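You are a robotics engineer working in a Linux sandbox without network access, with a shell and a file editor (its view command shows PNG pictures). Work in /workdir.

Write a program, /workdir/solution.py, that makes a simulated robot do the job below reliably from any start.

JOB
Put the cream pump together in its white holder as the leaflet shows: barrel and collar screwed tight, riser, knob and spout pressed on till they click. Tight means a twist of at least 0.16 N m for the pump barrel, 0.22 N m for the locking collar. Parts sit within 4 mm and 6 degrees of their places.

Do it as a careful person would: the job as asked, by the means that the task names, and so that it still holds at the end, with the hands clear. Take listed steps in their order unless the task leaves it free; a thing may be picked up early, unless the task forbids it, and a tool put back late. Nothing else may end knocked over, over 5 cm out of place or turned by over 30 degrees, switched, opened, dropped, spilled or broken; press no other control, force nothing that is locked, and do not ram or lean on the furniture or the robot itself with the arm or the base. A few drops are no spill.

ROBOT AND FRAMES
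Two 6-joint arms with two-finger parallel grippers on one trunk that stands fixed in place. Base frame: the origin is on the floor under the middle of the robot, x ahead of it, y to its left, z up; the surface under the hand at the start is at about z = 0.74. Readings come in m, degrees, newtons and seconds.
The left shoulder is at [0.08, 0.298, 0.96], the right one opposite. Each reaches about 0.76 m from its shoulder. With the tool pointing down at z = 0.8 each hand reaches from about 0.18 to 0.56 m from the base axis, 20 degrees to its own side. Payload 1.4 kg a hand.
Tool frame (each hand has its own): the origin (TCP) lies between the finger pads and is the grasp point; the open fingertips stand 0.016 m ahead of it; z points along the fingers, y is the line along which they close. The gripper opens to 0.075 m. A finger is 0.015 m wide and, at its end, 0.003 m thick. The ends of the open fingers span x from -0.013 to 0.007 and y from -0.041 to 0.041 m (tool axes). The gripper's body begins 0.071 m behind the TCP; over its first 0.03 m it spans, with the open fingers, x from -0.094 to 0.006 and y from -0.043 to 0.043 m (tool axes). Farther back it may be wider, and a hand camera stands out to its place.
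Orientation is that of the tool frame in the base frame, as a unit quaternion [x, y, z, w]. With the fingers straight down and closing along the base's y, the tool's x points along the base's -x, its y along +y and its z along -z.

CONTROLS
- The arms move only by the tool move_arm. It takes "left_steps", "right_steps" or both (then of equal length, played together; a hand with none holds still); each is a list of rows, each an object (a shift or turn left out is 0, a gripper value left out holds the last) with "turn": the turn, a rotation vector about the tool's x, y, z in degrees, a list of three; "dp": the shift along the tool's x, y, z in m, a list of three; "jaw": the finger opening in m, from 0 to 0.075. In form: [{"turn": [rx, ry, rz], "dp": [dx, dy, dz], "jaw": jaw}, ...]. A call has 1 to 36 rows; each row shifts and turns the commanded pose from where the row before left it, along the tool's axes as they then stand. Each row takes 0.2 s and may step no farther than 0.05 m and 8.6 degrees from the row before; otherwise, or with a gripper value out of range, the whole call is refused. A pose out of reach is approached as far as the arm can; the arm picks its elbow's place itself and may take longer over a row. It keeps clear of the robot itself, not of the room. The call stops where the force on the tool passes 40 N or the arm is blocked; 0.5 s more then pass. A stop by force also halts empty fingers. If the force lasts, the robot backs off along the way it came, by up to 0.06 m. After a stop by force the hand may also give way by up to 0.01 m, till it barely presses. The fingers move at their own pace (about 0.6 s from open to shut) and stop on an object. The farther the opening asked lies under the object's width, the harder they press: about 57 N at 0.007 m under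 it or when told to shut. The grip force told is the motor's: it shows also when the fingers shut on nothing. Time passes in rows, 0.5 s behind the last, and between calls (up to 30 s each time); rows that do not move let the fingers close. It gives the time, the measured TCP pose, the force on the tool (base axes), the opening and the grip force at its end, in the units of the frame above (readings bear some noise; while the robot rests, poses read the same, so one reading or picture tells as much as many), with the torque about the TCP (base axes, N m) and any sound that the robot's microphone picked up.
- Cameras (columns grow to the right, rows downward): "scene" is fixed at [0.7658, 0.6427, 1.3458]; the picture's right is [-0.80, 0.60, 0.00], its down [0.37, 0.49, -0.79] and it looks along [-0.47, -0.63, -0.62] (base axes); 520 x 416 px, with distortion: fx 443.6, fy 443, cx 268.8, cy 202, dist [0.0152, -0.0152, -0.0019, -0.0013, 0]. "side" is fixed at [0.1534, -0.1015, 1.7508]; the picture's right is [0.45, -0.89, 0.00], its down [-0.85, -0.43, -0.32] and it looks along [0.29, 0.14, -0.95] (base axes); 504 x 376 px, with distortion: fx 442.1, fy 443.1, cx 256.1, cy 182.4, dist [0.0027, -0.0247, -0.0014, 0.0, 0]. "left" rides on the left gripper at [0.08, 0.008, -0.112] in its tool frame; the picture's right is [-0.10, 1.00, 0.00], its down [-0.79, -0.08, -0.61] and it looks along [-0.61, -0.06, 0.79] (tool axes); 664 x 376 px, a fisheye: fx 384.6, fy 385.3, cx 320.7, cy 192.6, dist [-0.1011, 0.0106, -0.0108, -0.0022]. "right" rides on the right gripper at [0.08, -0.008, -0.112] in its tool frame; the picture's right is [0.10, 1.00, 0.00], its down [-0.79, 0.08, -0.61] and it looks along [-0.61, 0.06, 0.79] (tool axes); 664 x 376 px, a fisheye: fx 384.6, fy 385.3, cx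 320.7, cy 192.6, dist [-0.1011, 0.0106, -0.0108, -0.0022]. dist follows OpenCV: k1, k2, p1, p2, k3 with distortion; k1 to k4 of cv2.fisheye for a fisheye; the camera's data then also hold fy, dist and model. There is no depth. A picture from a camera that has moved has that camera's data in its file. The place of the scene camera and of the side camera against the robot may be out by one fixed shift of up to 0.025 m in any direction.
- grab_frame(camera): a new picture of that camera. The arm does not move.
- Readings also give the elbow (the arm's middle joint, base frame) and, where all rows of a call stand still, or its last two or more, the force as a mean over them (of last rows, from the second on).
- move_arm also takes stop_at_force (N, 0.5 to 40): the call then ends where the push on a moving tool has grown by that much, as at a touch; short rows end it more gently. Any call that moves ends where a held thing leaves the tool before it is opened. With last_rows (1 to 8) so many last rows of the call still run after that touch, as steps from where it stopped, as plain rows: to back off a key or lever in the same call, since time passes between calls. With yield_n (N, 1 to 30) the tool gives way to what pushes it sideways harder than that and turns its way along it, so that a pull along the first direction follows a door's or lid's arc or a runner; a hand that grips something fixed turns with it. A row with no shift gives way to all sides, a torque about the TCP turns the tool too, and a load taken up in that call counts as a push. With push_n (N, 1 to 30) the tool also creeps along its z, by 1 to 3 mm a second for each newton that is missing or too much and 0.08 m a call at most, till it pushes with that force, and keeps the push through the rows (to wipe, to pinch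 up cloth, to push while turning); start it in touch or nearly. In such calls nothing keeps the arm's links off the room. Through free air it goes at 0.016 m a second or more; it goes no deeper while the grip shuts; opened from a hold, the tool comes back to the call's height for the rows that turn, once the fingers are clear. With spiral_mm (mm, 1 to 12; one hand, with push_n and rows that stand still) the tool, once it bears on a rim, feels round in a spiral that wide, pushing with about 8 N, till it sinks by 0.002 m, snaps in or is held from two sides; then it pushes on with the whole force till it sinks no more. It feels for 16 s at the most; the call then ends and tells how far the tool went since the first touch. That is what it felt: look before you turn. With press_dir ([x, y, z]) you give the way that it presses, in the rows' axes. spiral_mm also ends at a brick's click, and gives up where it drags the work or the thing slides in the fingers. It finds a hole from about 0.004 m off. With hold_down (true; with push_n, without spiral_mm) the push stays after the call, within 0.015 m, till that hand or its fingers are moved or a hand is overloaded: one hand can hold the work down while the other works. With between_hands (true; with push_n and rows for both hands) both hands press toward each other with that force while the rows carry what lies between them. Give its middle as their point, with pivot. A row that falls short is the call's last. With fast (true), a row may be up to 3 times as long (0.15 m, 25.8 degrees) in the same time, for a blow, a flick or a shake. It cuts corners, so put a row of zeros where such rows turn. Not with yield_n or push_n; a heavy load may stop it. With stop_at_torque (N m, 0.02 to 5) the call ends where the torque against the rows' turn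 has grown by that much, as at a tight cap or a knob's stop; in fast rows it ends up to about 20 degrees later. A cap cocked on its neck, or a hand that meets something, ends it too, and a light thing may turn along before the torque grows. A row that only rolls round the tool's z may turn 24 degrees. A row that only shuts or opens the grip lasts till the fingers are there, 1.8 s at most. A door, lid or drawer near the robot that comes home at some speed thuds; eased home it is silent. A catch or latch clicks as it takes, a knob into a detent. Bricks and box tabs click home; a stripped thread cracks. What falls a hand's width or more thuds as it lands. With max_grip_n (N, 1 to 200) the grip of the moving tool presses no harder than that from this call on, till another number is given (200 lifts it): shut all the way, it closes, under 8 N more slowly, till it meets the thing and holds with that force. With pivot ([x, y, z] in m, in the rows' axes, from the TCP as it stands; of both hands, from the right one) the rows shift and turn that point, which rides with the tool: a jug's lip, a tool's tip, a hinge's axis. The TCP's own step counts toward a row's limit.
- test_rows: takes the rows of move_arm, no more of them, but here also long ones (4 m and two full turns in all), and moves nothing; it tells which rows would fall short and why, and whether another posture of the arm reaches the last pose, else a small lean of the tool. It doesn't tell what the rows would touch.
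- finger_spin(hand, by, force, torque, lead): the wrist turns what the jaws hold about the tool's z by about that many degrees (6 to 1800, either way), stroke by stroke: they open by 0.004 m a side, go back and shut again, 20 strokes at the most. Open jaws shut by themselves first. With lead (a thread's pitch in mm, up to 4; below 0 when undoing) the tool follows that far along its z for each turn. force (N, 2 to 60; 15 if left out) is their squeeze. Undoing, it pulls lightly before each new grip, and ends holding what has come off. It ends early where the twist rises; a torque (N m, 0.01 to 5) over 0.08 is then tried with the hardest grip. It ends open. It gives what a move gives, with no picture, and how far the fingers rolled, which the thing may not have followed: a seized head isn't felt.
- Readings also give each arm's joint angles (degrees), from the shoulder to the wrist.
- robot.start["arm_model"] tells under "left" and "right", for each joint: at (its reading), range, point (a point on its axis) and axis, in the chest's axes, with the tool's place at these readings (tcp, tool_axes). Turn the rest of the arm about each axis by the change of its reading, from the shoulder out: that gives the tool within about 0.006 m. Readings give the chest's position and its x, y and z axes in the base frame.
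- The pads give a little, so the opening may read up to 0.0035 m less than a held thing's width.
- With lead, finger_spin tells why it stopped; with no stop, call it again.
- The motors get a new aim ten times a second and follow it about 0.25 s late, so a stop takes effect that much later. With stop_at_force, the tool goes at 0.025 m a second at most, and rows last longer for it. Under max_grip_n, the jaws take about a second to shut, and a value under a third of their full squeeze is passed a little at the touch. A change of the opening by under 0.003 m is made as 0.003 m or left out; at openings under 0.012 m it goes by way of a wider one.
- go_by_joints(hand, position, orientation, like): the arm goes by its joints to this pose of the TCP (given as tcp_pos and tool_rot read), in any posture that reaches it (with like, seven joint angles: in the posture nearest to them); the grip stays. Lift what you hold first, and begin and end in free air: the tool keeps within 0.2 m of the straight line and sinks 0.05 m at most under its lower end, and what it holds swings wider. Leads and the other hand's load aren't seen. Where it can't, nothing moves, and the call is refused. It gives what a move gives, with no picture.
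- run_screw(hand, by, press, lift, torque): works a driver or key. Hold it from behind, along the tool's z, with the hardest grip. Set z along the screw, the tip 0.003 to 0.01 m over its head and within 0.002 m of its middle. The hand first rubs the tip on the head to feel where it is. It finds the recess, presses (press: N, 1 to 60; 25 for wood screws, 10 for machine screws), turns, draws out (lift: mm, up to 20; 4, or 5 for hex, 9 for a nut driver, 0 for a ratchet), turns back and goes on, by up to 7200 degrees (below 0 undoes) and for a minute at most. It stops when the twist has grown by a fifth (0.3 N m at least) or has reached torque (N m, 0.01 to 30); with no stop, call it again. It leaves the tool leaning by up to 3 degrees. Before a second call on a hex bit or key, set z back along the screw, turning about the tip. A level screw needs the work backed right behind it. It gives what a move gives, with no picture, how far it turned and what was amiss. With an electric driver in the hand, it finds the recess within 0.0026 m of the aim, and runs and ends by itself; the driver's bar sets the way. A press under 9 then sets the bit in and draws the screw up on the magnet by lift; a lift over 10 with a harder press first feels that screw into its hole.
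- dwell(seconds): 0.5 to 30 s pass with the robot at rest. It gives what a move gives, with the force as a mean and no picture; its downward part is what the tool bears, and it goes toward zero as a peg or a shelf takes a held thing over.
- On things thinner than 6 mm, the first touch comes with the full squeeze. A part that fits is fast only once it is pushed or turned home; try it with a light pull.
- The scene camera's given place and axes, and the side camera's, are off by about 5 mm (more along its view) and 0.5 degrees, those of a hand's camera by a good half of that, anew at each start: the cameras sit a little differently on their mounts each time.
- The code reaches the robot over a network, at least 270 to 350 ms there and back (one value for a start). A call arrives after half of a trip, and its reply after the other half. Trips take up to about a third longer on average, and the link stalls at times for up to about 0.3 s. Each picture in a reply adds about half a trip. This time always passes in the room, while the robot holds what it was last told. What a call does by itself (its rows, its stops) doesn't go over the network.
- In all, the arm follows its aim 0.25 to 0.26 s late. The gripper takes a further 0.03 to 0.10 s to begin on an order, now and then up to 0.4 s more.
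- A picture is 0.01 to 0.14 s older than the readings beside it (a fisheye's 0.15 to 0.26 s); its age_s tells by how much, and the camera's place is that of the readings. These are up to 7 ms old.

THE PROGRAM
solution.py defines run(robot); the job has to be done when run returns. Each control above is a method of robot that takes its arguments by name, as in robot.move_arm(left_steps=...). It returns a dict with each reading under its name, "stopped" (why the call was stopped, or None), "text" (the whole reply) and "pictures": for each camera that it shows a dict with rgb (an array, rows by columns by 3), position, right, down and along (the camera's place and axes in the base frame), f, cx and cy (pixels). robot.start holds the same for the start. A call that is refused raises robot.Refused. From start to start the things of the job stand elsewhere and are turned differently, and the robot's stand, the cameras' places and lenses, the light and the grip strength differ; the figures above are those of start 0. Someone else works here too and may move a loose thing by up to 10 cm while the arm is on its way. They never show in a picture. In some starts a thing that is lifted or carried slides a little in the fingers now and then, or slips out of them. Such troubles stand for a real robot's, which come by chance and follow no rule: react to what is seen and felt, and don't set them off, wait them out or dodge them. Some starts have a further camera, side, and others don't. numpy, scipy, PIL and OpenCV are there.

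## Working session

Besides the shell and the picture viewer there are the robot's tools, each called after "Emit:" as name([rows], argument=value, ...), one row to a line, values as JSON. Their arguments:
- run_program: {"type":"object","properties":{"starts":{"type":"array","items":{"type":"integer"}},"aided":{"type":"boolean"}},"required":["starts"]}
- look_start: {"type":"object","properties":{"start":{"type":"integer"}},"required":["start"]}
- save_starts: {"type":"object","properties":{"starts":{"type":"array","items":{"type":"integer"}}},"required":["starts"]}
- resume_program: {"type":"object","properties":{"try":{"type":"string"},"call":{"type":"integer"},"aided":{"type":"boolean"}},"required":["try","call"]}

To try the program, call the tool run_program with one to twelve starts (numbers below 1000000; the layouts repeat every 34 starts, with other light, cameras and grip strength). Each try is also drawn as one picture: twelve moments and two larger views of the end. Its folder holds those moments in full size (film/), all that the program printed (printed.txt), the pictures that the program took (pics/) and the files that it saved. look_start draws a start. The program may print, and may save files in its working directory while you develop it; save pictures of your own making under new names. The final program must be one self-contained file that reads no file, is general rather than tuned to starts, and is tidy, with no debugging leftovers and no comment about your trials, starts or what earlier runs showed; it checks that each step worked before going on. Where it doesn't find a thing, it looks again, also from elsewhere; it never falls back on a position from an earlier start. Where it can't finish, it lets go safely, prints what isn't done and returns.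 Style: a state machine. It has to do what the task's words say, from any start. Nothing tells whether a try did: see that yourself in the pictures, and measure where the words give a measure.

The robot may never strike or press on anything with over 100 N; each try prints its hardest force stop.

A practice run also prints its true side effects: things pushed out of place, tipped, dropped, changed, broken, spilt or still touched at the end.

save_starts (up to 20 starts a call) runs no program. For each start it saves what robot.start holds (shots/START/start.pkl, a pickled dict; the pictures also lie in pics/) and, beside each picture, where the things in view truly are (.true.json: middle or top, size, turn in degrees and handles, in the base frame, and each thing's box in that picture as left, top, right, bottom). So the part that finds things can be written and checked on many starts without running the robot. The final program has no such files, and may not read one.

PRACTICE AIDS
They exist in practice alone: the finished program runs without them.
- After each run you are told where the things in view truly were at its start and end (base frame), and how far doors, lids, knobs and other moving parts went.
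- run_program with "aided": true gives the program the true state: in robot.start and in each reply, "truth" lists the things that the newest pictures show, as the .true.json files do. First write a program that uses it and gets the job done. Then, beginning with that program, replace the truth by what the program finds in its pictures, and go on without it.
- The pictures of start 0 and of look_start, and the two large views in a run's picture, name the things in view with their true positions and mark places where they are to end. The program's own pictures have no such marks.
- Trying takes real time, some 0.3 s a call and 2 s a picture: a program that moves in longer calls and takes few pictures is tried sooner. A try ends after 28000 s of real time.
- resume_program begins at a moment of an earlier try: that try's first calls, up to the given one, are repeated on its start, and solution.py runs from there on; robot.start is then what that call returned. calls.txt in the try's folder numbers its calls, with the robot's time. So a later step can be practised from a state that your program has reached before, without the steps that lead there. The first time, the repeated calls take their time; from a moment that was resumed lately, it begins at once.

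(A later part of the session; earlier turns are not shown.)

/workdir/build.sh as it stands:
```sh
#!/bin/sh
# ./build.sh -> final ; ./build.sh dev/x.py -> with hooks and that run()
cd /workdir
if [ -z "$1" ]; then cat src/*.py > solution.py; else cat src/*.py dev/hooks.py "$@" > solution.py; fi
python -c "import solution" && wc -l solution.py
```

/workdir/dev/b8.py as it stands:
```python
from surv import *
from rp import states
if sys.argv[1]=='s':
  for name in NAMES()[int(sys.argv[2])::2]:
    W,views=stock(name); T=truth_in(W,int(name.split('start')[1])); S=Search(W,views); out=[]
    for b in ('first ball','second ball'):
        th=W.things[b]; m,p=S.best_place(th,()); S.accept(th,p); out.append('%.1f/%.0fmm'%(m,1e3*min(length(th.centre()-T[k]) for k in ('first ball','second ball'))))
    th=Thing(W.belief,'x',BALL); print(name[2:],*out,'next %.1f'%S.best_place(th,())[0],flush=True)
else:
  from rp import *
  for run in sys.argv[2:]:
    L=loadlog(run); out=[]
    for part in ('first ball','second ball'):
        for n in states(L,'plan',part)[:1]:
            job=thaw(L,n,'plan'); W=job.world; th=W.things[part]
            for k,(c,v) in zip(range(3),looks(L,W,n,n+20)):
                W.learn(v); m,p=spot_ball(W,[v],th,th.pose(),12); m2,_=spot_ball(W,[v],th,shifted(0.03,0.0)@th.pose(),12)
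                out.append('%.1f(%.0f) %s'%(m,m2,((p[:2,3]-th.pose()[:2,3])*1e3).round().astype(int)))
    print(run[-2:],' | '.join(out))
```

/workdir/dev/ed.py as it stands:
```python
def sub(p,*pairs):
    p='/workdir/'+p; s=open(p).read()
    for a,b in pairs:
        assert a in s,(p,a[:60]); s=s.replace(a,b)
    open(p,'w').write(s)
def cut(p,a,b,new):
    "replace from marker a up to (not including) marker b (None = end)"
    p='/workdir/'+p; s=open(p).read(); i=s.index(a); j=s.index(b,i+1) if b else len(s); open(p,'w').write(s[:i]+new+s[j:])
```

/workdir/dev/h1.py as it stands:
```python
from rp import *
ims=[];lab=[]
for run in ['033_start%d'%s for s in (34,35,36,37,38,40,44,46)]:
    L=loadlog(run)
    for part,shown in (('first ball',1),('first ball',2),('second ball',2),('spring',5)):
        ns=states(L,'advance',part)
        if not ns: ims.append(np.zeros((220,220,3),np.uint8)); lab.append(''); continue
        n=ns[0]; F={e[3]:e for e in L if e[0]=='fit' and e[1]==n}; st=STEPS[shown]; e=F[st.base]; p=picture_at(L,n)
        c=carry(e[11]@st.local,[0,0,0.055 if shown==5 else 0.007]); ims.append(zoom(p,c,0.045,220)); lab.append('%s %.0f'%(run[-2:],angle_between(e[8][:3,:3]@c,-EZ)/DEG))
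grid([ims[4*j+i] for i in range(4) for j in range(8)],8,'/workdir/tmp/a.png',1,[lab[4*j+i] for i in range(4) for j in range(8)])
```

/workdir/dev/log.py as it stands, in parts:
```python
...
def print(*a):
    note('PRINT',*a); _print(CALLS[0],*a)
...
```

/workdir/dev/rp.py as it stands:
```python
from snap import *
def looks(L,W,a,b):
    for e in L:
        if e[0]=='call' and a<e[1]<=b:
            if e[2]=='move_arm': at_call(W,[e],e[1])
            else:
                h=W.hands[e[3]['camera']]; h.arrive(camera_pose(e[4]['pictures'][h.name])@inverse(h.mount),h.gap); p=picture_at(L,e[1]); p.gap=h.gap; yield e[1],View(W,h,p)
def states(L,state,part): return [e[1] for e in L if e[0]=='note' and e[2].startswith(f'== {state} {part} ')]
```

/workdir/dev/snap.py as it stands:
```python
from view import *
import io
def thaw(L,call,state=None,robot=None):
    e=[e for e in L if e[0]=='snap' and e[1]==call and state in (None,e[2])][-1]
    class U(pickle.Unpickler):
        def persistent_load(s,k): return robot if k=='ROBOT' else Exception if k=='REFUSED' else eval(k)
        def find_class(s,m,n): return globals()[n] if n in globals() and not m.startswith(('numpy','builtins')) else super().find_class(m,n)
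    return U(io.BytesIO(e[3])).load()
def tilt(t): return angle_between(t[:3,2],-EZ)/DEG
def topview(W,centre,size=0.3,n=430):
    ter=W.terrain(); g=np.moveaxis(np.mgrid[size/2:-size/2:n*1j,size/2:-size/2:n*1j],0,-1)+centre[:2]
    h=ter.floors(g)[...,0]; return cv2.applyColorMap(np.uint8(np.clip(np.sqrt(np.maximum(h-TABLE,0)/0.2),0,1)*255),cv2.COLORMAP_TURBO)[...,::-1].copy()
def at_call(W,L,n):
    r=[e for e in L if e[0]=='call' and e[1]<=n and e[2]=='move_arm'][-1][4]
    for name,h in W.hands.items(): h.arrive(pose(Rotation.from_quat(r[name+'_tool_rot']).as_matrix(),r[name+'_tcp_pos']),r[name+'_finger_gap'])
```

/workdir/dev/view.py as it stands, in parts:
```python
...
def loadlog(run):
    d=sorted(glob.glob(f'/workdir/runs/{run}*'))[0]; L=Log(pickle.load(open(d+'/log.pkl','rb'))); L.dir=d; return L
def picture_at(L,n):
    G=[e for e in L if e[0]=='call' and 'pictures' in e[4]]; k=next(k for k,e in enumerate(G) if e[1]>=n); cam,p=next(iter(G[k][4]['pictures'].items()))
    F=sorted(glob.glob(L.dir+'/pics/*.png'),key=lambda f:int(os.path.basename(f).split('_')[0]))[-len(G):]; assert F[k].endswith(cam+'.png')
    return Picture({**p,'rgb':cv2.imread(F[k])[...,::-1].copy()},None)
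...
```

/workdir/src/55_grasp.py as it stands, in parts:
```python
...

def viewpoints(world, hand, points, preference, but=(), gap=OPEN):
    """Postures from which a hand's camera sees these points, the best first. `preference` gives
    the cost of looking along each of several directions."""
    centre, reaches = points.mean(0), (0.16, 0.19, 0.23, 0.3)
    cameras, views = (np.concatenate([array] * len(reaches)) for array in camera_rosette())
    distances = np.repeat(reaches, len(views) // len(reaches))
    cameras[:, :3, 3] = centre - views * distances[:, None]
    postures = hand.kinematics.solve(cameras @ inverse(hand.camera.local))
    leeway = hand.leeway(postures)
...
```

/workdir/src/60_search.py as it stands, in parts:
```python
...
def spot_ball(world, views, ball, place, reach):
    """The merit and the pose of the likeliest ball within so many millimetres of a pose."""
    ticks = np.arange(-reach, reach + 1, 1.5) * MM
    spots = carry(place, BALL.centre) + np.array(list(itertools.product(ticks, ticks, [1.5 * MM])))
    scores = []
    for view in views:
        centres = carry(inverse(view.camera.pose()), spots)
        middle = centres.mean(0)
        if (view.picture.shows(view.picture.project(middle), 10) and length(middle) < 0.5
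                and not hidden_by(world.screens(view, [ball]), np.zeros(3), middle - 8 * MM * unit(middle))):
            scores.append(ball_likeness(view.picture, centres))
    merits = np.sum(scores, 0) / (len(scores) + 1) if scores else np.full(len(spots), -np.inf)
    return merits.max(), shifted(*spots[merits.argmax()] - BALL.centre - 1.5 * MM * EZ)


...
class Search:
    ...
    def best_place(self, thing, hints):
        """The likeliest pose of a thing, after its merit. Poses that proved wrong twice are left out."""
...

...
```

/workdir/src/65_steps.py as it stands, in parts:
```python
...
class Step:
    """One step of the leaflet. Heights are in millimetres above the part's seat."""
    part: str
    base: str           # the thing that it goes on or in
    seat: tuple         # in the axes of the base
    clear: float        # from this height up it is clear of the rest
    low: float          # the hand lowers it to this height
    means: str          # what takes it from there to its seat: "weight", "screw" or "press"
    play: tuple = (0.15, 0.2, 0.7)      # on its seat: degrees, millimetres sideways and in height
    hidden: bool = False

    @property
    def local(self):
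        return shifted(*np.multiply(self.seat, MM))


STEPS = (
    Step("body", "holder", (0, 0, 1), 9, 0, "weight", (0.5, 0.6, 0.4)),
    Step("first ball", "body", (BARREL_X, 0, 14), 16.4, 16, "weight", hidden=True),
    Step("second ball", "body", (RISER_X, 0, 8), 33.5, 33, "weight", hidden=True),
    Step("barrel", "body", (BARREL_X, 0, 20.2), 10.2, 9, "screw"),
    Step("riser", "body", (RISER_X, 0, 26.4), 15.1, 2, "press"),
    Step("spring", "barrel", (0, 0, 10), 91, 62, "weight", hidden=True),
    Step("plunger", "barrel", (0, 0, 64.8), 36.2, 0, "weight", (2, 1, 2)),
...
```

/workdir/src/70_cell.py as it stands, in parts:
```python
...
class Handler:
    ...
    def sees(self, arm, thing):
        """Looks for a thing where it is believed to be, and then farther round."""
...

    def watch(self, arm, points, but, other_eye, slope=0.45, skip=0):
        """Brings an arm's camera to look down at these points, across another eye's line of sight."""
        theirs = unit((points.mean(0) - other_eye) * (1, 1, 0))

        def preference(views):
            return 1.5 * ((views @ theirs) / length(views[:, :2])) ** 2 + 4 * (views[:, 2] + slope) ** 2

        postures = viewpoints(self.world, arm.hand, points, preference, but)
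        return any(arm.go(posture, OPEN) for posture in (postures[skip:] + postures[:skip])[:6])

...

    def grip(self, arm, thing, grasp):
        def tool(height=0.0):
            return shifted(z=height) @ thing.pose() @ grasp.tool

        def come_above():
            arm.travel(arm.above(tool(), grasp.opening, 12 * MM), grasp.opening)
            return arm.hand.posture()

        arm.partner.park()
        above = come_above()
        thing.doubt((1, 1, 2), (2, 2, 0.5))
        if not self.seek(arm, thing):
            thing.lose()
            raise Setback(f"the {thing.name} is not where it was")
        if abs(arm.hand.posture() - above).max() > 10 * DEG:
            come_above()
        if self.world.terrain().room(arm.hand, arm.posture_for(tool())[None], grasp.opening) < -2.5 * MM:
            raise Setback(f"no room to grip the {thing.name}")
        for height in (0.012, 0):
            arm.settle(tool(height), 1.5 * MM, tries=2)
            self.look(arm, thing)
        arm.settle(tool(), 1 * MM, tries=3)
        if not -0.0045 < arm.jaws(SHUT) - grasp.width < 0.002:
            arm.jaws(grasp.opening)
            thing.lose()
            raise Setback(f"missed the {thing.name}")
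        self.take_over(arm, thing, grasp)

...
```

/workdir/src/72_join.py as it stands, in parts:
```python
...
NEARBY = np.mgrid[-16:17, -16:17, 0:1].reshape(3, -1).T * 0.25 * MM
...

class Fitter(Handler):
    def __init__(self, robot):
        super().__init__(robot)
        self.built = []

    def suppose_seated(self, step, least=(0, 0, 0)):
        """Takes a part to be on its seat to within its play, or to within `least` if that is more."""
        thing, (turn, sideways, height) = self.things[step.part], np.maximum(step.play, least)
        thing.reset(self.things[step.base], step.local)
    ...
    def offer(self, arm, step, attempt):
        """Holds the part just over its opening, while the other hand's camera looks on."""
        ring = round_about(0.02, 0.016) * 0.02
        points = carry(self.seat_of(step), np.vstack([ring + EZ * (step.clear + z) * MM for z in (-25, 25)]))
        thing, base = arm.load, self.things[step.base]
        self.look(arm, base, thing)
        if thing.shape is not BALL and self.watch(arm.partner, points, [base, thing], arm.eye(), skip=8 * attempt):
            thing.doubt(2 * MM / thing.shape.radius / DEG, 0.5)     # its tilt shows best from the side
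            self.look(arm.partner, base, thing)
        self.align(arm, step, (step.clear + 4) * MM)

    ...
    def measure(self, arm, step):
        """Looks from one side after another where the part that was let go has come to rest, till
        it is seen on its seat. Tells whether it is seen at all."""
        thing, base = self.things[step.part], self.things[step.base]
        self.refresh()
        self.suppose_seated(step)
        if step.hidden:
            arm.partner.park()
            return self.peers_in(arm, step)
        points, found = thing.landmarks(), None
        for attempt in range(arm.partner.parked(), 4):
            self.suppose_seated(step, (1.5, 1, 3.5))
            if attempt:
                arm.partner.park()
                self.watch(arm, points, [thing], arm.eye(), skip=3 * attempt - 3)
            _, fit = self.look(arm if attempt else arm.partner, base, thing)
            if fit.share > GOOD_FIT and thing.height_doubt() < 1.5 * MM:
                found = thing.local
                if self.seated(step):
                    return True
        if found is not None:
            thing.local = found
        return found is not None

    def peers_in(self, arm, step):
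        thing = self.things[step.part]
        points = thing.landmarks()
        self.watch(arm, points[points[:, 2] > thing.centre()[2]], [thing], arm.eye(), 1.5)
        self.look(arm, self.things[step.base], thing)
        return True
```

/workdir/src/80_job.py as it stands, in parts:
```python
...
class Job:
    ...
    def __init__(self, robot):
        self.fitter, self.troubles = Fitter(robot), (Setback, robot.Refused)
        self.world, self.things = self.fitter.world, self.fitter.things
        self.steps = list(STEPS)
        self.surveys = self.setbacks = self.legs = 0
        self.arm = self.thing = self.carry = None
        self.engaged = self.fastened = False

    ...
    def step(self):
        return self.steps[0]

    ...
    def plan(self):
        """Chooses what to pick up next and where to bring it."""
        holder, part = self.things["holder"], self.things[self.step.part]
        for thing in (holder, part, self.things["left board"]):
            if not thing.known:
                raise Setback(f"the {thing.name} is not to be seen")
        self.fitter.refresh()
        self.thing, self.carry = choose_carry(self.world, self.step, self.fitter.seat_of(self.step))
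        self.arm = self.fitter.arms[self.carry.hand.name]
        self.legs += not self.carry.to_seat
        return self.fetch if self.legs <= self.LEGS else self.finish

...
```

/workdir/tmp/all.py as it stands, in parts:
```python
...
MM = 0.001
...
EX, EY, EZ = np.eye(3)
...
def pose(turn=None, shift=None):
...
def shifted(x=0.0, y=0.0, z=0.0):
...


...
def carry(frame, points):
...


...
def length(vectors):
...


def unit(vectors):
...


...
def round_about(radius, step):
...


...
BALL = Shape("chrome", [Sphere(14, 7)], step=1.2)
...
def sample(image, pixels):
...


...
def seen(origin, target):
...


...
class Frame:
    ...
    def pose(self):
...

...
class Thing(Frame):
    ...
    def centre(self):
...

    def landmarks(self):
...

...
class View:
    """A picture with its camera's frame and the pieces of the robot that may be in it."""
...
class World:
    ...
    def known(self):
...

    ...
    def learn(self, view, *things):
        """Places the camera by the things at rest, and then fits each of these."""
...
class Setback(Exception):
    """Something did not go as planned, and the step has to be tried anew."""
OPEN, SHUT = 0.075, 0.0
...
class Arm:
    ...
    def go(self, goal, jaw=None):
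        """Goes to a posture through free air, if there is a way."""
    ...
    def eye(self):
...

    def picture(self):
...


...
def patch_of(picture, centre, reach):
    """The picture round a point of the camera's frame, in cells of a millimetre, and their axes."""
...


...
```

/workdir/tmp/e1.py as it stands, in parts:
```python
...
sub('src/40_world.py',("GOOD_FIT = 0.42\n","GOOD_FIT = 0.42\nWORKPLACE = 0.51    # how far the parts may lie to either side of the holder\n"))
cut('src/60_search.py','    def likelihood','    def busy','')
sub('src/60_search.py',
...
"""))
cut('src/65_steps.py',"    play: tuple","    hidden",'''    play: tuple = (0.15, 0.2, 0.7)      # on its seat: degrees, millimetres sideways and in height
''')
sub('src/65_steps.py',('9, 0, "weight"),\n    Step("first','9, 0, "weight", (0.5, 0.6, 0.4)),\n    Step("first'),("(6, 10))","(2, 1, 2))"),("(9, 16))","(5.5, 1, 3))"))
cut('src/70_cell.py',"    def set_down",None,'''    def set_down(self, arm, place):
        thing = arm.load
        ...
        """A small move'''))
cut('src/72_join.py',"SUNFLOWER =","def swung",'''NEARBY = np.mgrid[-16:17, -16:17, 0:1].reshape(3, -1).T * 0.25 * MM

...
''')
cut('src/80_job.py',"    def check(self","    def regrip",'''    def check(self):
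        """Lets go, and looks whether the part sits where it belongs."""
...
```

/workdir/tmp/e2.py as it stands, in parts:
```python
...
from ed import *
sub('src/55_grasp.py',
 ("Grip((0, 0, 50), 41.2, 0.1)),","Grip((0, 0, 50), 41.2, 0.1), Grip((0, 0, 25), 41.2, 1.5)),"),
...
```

```bash
cd /workdir/dev && python - <<'E'
from ed import *
sub('src/60_search.py',('''    return merits.max(), shifted(*spots[merits.argmax()] - BALL.centre - 1.5 * MM * EZ)
''','''    weights = np.exp(merits / 2) * (length(spots - spots[merits.argmax()]) < 7 * MM)
    return merits.max(), shifted(*weights @ spots / weights.sum() - BALL.centre - 1.5 * MM * EZ)
'''),('''np.sum(scores, 0) / (len(scores) + 1) if scores else np.full(len(spots), -np.inf)
''','''np.sum(scores, 0) / (len(scores) + 1) if scores else np.full(len(spots), -20.0)
    for other in world.known():
        if other.shape is BALL and other is not ball:
            merits[length(spots - other.centre()) < 12 * MM] = -20
'''))
sub('dev/b8.py',("'next %.1f'%S.best_place(th,())[0]","'next %.1f'%(r:=S.best_place(th,()))[0],(r[1][:3,3]*1e3).round() if r[0]>0 else ''"))
E
(python b8.py s 0 > ../tmp/o0 & python b8.py s 1 > ../tmp/o1; wait); cat ../tmp/o0 ../tmp/o1 | grep "\[" ;cat ../tmp/o0 ../tmp/o1 | grep -o "[0-9]*mm" | sort | uniq -c | tr '\n' ' '; python b8.py c 033_start{34,35,36,37,38,40,41,44,46}
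```

```text
2_start37 8.3/1mm 0.8/2mm next 0.5 [509. 168. 740.]
2_start40 11.4/1mm 7.7/3mm next 0.5 [ 194. -157.  740.]
2_start43 10.1/1mm 6.5/2mm next 0.2 [398. 284. 748.]
     14 0mm      36 1mm      22 2mm       7 3mm       1 4mm 34 6.4(-5) [ 0 -1] | 7.0(-3) [ 0 -1] | 8.5(-5) [ 1 -1] | 11.5(-3) [-1  2] | 10.9(-3) [-1  2] | 10.4(-4) [0 2]
35 9.8(-1) [-2  2] | 9.0(-2) [-2  2] | 8.0(-2) [-2  1] | 11.9(-12) [2 2] | 11.4(-7) [0 0] | 11.4(-5) [2 2]
36 10.2(-3) [2 0] | 10.6(-4) [2 1] | 10.6(-4) [2 0] | 10.7(-6) [-4 -1] | 11.7(-2) [-1  0] | 10.8(-5) [-3 -1]
37 10.9(-13) [ 0 -1] | 11.0(-13) [ 2 -1] | 10.3(-7) [ 0 -1] | 9.8(-5) [0 0] | 10.1(-3) [1 1] | 10.5(-5) [0 0]
38 6.9(-8) [0 0] | 8.3(-6) [ 2 -1] | 8.6(-6) [ 1 -1] | 5.5(-7) [-1  4] | 9.0(3) [-3 -2] | -20.0(-0) [-9 -9]
40 8.2(-3) [-2 -1] | 8.8(-4) [-3 -2] | 8.5(-6) [-1 -1] | 4.3(-7) [-1 -1] | 7.9(-6) [-1 -1] | 9.3(-4) [ 0 -2]
41 11.6(-11) [1 1] | 11.1(-20) [2 1] | 10.8(-20) [1 1] | 8.9(-13) [-2  0] | 10.9(-12) [0 4] | 8.7(-20) [1 1]
44 10.5(-20) [1 1] | 11.4(-1) [1 0] | 10.2(-2) [1 2] | 11.4(-5) [0 0] | 10.5(-6) [-1  0] | 9.6(-6) [-1  0]
46 6.8(-9) [2 0] | 6.2(-6) [2 1] | 7.6(-7) [2 0] | 7.7(-4) [-3  0] | 8.1(-6) [-1 -1] | 8.4(-5) [-3 -1]
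```

```bash
cd /workdir/dev && python h1.py
```

```text
(no output)
```

View /workdir/tmp/a.png

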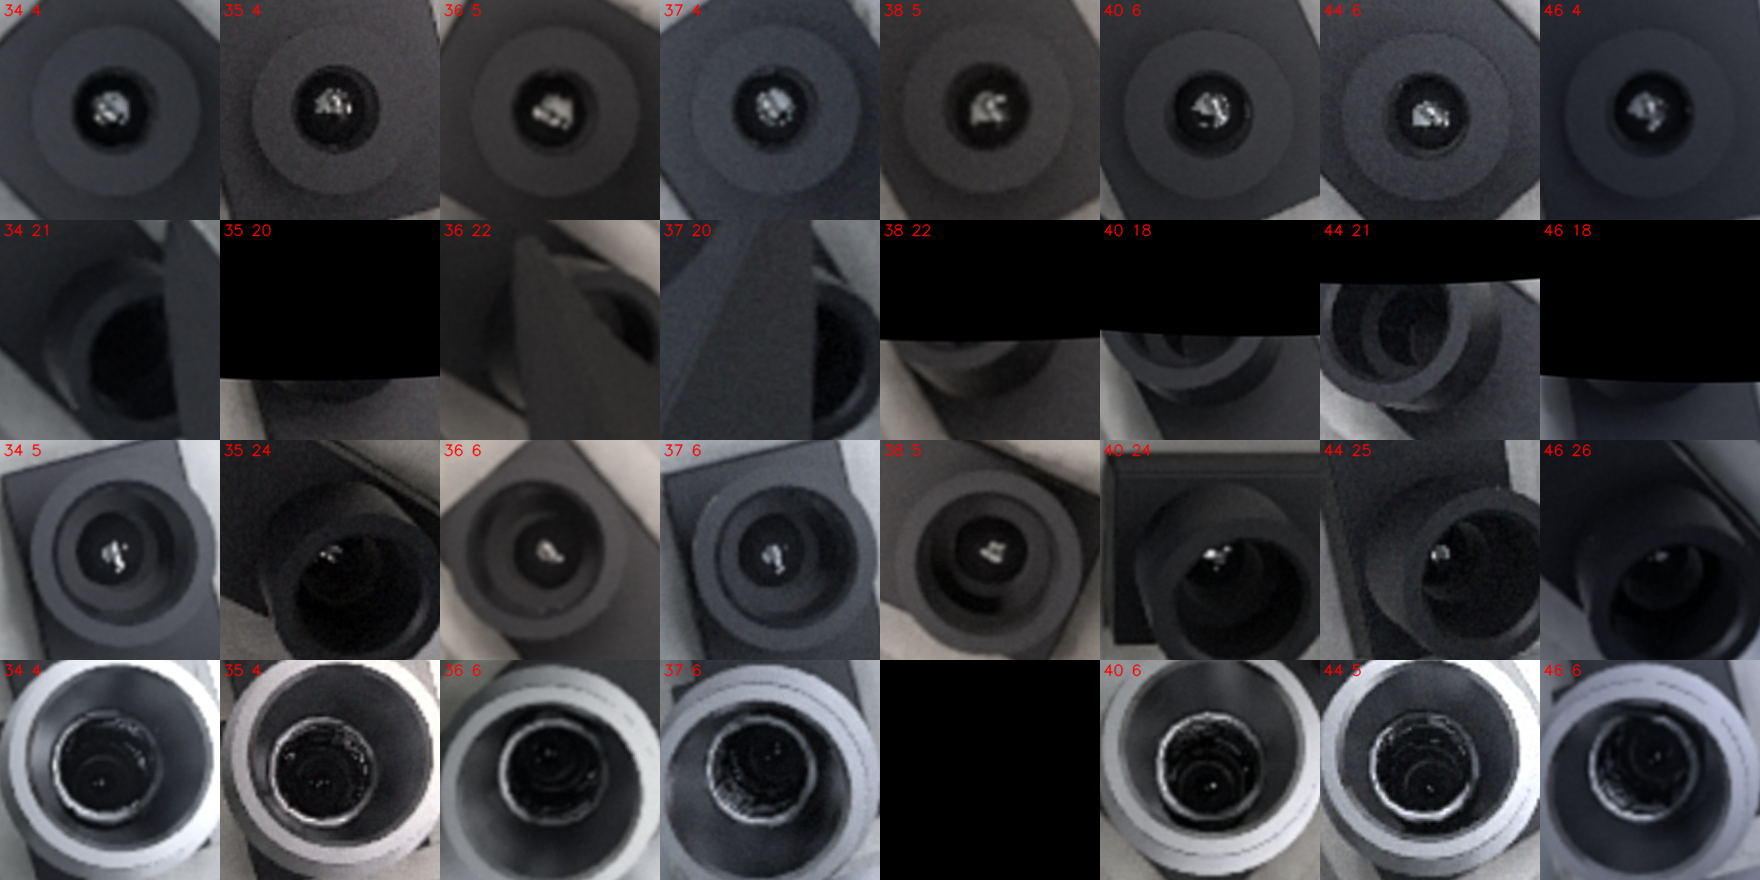

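```bash
cd /workdir/dev && python - <<'E'
from ed import *
sub('src/65_steps.py',('    hidden: bool = False\n','    gleam: tuple = ()   # of a part that ends deep within the pump: its shiny top\'s radius and height\n'),
 ('16.4, 16, "weight", hidden=True','16.4, 16, "weight", gleam=(1, 12)'),('33.5, 33, "weight", hidden=True','33.5, 33, "weight", gleam=(1, 12)'),('62, "weight", hidden=True','62, "weight", gleam=(11, 54)'))
cut('src/72_join.py','    def peers_in(',None,'''    def peers_in(self, arm, step):
        """Looks straight down into the opening for the gleam of the part."""
        thing, (radius, height) = self.things[step.part], step.gleam
        top = EZ * height * MM
        for attempt in range(3):
            points = carry(thing.pose(), top + radius * MM * round_about(1, 1))
            self.watch(arm, points, [thing], lambda views: 30 * (1 + views[:, 2]), 3 * attempt)
            view = View(self.world, arm.hand, arm.picture())
            self.world.learn(view, self.things[step.base])
            if gleam(view.picture, carry(seen(view.camera, thing), top), radius) > 10:
                return True
        return False


''')
sub('src/72_join.py',('if step.hidden:','if step.gleam:'),
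('self.watch(arm, points, [thing], arm.eye(), skip=3 * attempt - 3)','self.watch(arm, points, [thing], across(arm.eye(), points), 3 * attempt - 3)'),
('''        if thing.shape is not BALL and self.watch(arm.partner, points, [base, thing], arm.eye(), skip=8 * attempt):
''','''        if thing.shape is not BALL and self.watch(arm.partner, points, [base, thing], across(arm.eye(), points), 8 * attempt):
'''),
('''class Fitter(Handler):''','''def gleam(picture, centre, radius):
    """How much brighter than its surroundings a ring about this point is, in grey levels."""
    grey = np.float32(patch_of(picture, centre, 24)[0]).mean(-1)
    bright = cv2.morphologyEx(grey, cv2.MORPH_TOPHAT, cv2.getStructuringElement(cv2.MORPH_ELLIPSE, (9, 9)))
    ring = 24 + (NEARBY[:, None] / MM + radius * round_about(1, 0.3))[..., :2]
    return np.median(sample(bright, ring), 1).max()


class Fitter(Handler):'''))
cut('src/70_cell.py','    def watch(','    def grip(','''    def watch(self, arm, points, but, preference, skip=0):
        """Brings an arm's camera to where it sees these points."""
        postures = viewpoints(self.world, arm.hand, points, preference, but)
        return any(arm.go(posture, OPEN) for posture in (postures[skip:] + postures[:skip])[:6])

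    def seek(self, arm, thing):
        """Looks for a thing from where the hand is, and failing that from elsewhere."""
        points = thing.landmarks()
        return (self.sees(arm, thing)
                or self.watch(arm, points, [thing], across(arm.eye(), points, 0.7)) and self.sees(arm, thing))

''')
sub('src/55_grasp.py',('''def viewpoints(''','''def across(eye, points, slope=0.45):
    """A preference for looking down at these points across another eye's line of sight."""
    theirs = unit((points.mean(0) - eye) * (1, 1, 0))
    return lambda views: 1.5 * ((views @ theirs) / length(views[:, :2])) ** 2 + 4 * (views[:, 2] + slope) ** 2


def viewpoints('''))
sub('src/80_job.py',('''        for thing in (holder, part, self.things["left board"]):
            if not thing.known:
                raise Setback(f"the {thing.name} is not to be seen")
''','''        for thing in (holder, self.things["left board"]):
            if not thing.known:
                raise Setback(f"the {thing.name} is not to be seen")
        if not part.known:      # it is not on the table, so it may be in the pump
            self.thing, self.fastened, part.known = part, self.step.means == "weight", True
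            return self.check
'''),('self.arm = self.thing = self.carry = None','self.arm, self.thing, self.carry = self.fitter.arms["left"], None, None'))
E
grep -n "across" ../src/*.py | grep -v "self.across" | head -20
cat > h2.py <<'E'
from rp import *
for run in ['033_start%d'%s for s in (34,35,36,37,38,40,44,46)]:
    L=loadlog(run); out=[]
    for part,shown in (('first ball',1),('first ball',2),('second ball',2),('spring',5)):
        ns=states(L,'advance',part)
        if not ns: continue
        n=ns[0]; F={e[3]:e for e in L if e[0]=='fit' and e[1]==n}; st=STEPS[shown]; e=F[st.base]; p=picture_at(L,n)
        out.append('%.0f'%gleam(p,carry(e[11]@st.local,[0,0,st.gleam[1]*MM]),st.gleam[0]))
        if shown==5: out.append('(r7.5: %.0f)'%gleam(p,carry(e[11]@st.local,[0,0,st.gleam[1]*MM]),6))
    print(run,out)
E
python h2.py
```

```text
../src/10_shapes.py:171:        across = unit(np.cross(edges[:, 3:], (0.3, 0.5, 0.8)))
../src/10_shapes.py:173:        around = (ring[:, 0, None, None] * across
../src/10_shapes.py:174:                  + ring[:, 1, None, None] * np.cross(edges[:, 3:], across))
../src/20_camera.py:60:    """An outline laid over a picture, with the likeliest edges across each of its points."""
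../src/20_camera.py:71:        across = unit(self.stride[:, ::-1] * (1, -1))
../src/20_camera.py:72:        outward = np.einsum("nkp,nk,np->n", moves, outline.normals, across)
../src/20_camera.py:83:        """The colour gradients across and along each point, at offsets across and strides along."""
../src/20_camera.py:91:        """The strength of an edge of the expected kind at these offsets across each point."""
../src/50_arm.py:142:        """Two lists of postures that lead to the goal: up, and then across and down while the
../src/55_grasp.py:7:    """A place to hold a part by (millimetres): round about its z, or flat across its y."""
../src/55_grasp.py:91:def across(eye, points, slope=0.45):
../src/55_grasp.py:92:    """A preference for looking down at these points across another eye's line of sight."""
../src/70_cell.py:75:                or self.watch(arm, points, [thing], across(arm.eye(), points, 0.7)) and self.sees(arm, thing))
../src/70_cell.py:110:        across = unit(EY - local[:3, 2] * local[1, 2]) if grasp.round else local[:3, :3] @ grasp.tool[:3, 1]
../src/70_cell.py:111:        thing.reset(arm.hand, shifted(y=-point[1]) @ about(point, swing(across, EY)) @ local)
../src/72_join.py:63:        if thing.shape is not BALL and self.watch(arm.partner, points, [base, thing], across(arm.eye(), points), 8 * attempt):
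../src/72_join.py:227:                self.watch(arm, points, [thing], across(arm.eye(), points), 3 * attempt - 3)
033_start34 ['114', '16', '118', '38', '(r7.5: 17)']
033_start35 ['93', '3', '47', '68', '(r7.5: 17)']
033_start36 ['115', '4', '98', '50', '(r7.5: 14)']
033_start37 ['119', '6', '96', '61', '(r7.5: 19)']
033_start38 ['94', '31', '99']
033_start40 ['116', '7', '75', '61', '(r7.5: 21)']
033_start44 ['119', '24', '64', '60', '(r7.5: 23)']
033_start46 ['87', '6', '27', '41', '(r7.5: 15)']
```

```bash
cd /workdir/dev && python - <<'E'
from ed import *
sub('src/55_grasp.py',('def across(eye','def crosswise(eye'))
sub('src/70_cell.py',('across(arm.eye()','crosswise(arm.eye()'))
sub('src/72_join.py',('across(arm.eye()','crosswise(arm.eye()'),('radius) > 10:','radius) > 20:'))
E
cat mock.py; time python mock.py 032_start34 2>&1 | tail -20
```

```text
"mock.py RUN : happy-path dry run from the first plan snapshot, with a perfect robot"
from snap import *
class Robot:
    Refused=KeyError
    def __init__(s): s.n=0; s.turn=0
    def bind(s,job):
        s.job=job; s.P={n:a.command.copy() for n,a in job.fitter.arms.items()}; s.gap={n:a.hand.gap for n,a in job.fitter.arms.items()}
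    def grab_frame(s,camera):
        s.n+=1; h=s.job.world.hands[camera]; c=s.P[camera]@h.mount
        return {'pictures':{camera:{**s.pic[camera],'position':c[:3,3],'right':c[:3,0],'down':c[:3,1],'along':c[:3,2]}}}
    def move_arm(s,**k):
        s.n+=1; r={'stopped':None,'text':'','heard':''}; job=s.job
        for n in s.P:
            for row in k.get(n+'_steps',[]):
                assert length(row['dp'])<=0.05 and length(row['turn'])<=8.6,row
                s.P[n]=s.P[n]@from_twist(np.r_[np.array(row['turn'])*DEG,row['dp']])
                if 'jaw' in row: s.gap[n]=row['jaw'] if row['jaw']>0 else (job.fitter.arms[n].grasp.width if job.fitter.arms[n].load else job.carry.grasp.width)
            r.update({n+'_tcp_pos':s.P[n][:3,3].copy(),n+'_tool_rot':Rotation.from_matrix(s.P[n][:3,:3]).as_quat(),n+'_finger_gap':s.gap[n],n+'_force':[0,0,0],n+'_wrist_torque':np.array([0,0,0.]),n+'_finger_force':50})
        st=[f.name for f in traceback.extract_stack()]
        if 'screw' in st:
            s.turn+=1
            if s.turn>75: r[job.arm.name+'_wrist_torque']=np.array([0,0,0.3+0.05*(s.turn-75)])
        else: s.turn=0
        if 'press' in st: r['heard']='snap'
        return r
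import traceback
def fit(self,sights,wobble): return [Fit(seen(v.camera,t),np.diag(1/spread(0.5,0.3)**2),30,50) for v,t in sights]
World.fit=fit
if __name__=='__main__':
  for run in sys.argv[1:]:
    L=loadlog(run); n=next(e[1] for e in L if e[0]=='snap' and e[2]=='plan'); R=Robot(); job=thaw(L,n,'plan',R); R.bind(job); job.troubles=(Setback,)
    R.pic=start_of(0)['pictures']
    for a in job.fitter.arms.values(): a.parking=np.array([45*a.hand.side,-12,108,66,0,0])*DEG
    Handler.survey=lambda s,variety: None
    job.start=job.plan; job.PATIENCE=1; t0=time.time(); out=[]; _p=print
    print=lambda *a: out.append(' '.join(map(str,a)).replace(' is in place.','').replace('The ',''))
    try: job.run()
    finally: print=_p; print(run,R.n,'%.0fs'%(time.time()-t0),', '.join(out))
The body is in place.
Setback: the first ball is not where it was.
The first ball is in place.
Setback: the second ball is not where it was.
Setback: the second ball is not on its seat.
Not done: second ball, barrel, riser, spring, plunger, cover, collar, knob, spout
032_start34 47 12s 
real	0m12.539s
user	0m11.608s
sys	0m0.878s
```

```bash
cd /workdir/dev && python - <<'E'
from ed import *
sub('dev/mock.py',('World.fit=fit\n','World.fit=fit\nimport lib\nlib.spot_ball=lambda w,v,b,place,reach:(9,place); lib.gleam=lambda *a:50\n'))
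E
python mock.py 032_start34 2>&1 | tail -5; cd .. && ./build.sh dev/log.py
```

```text
The collar is in place.
The knob is in place.
The spout is in place.
The pump is together.
032_start34 456 34s 
2601 solution.py
```

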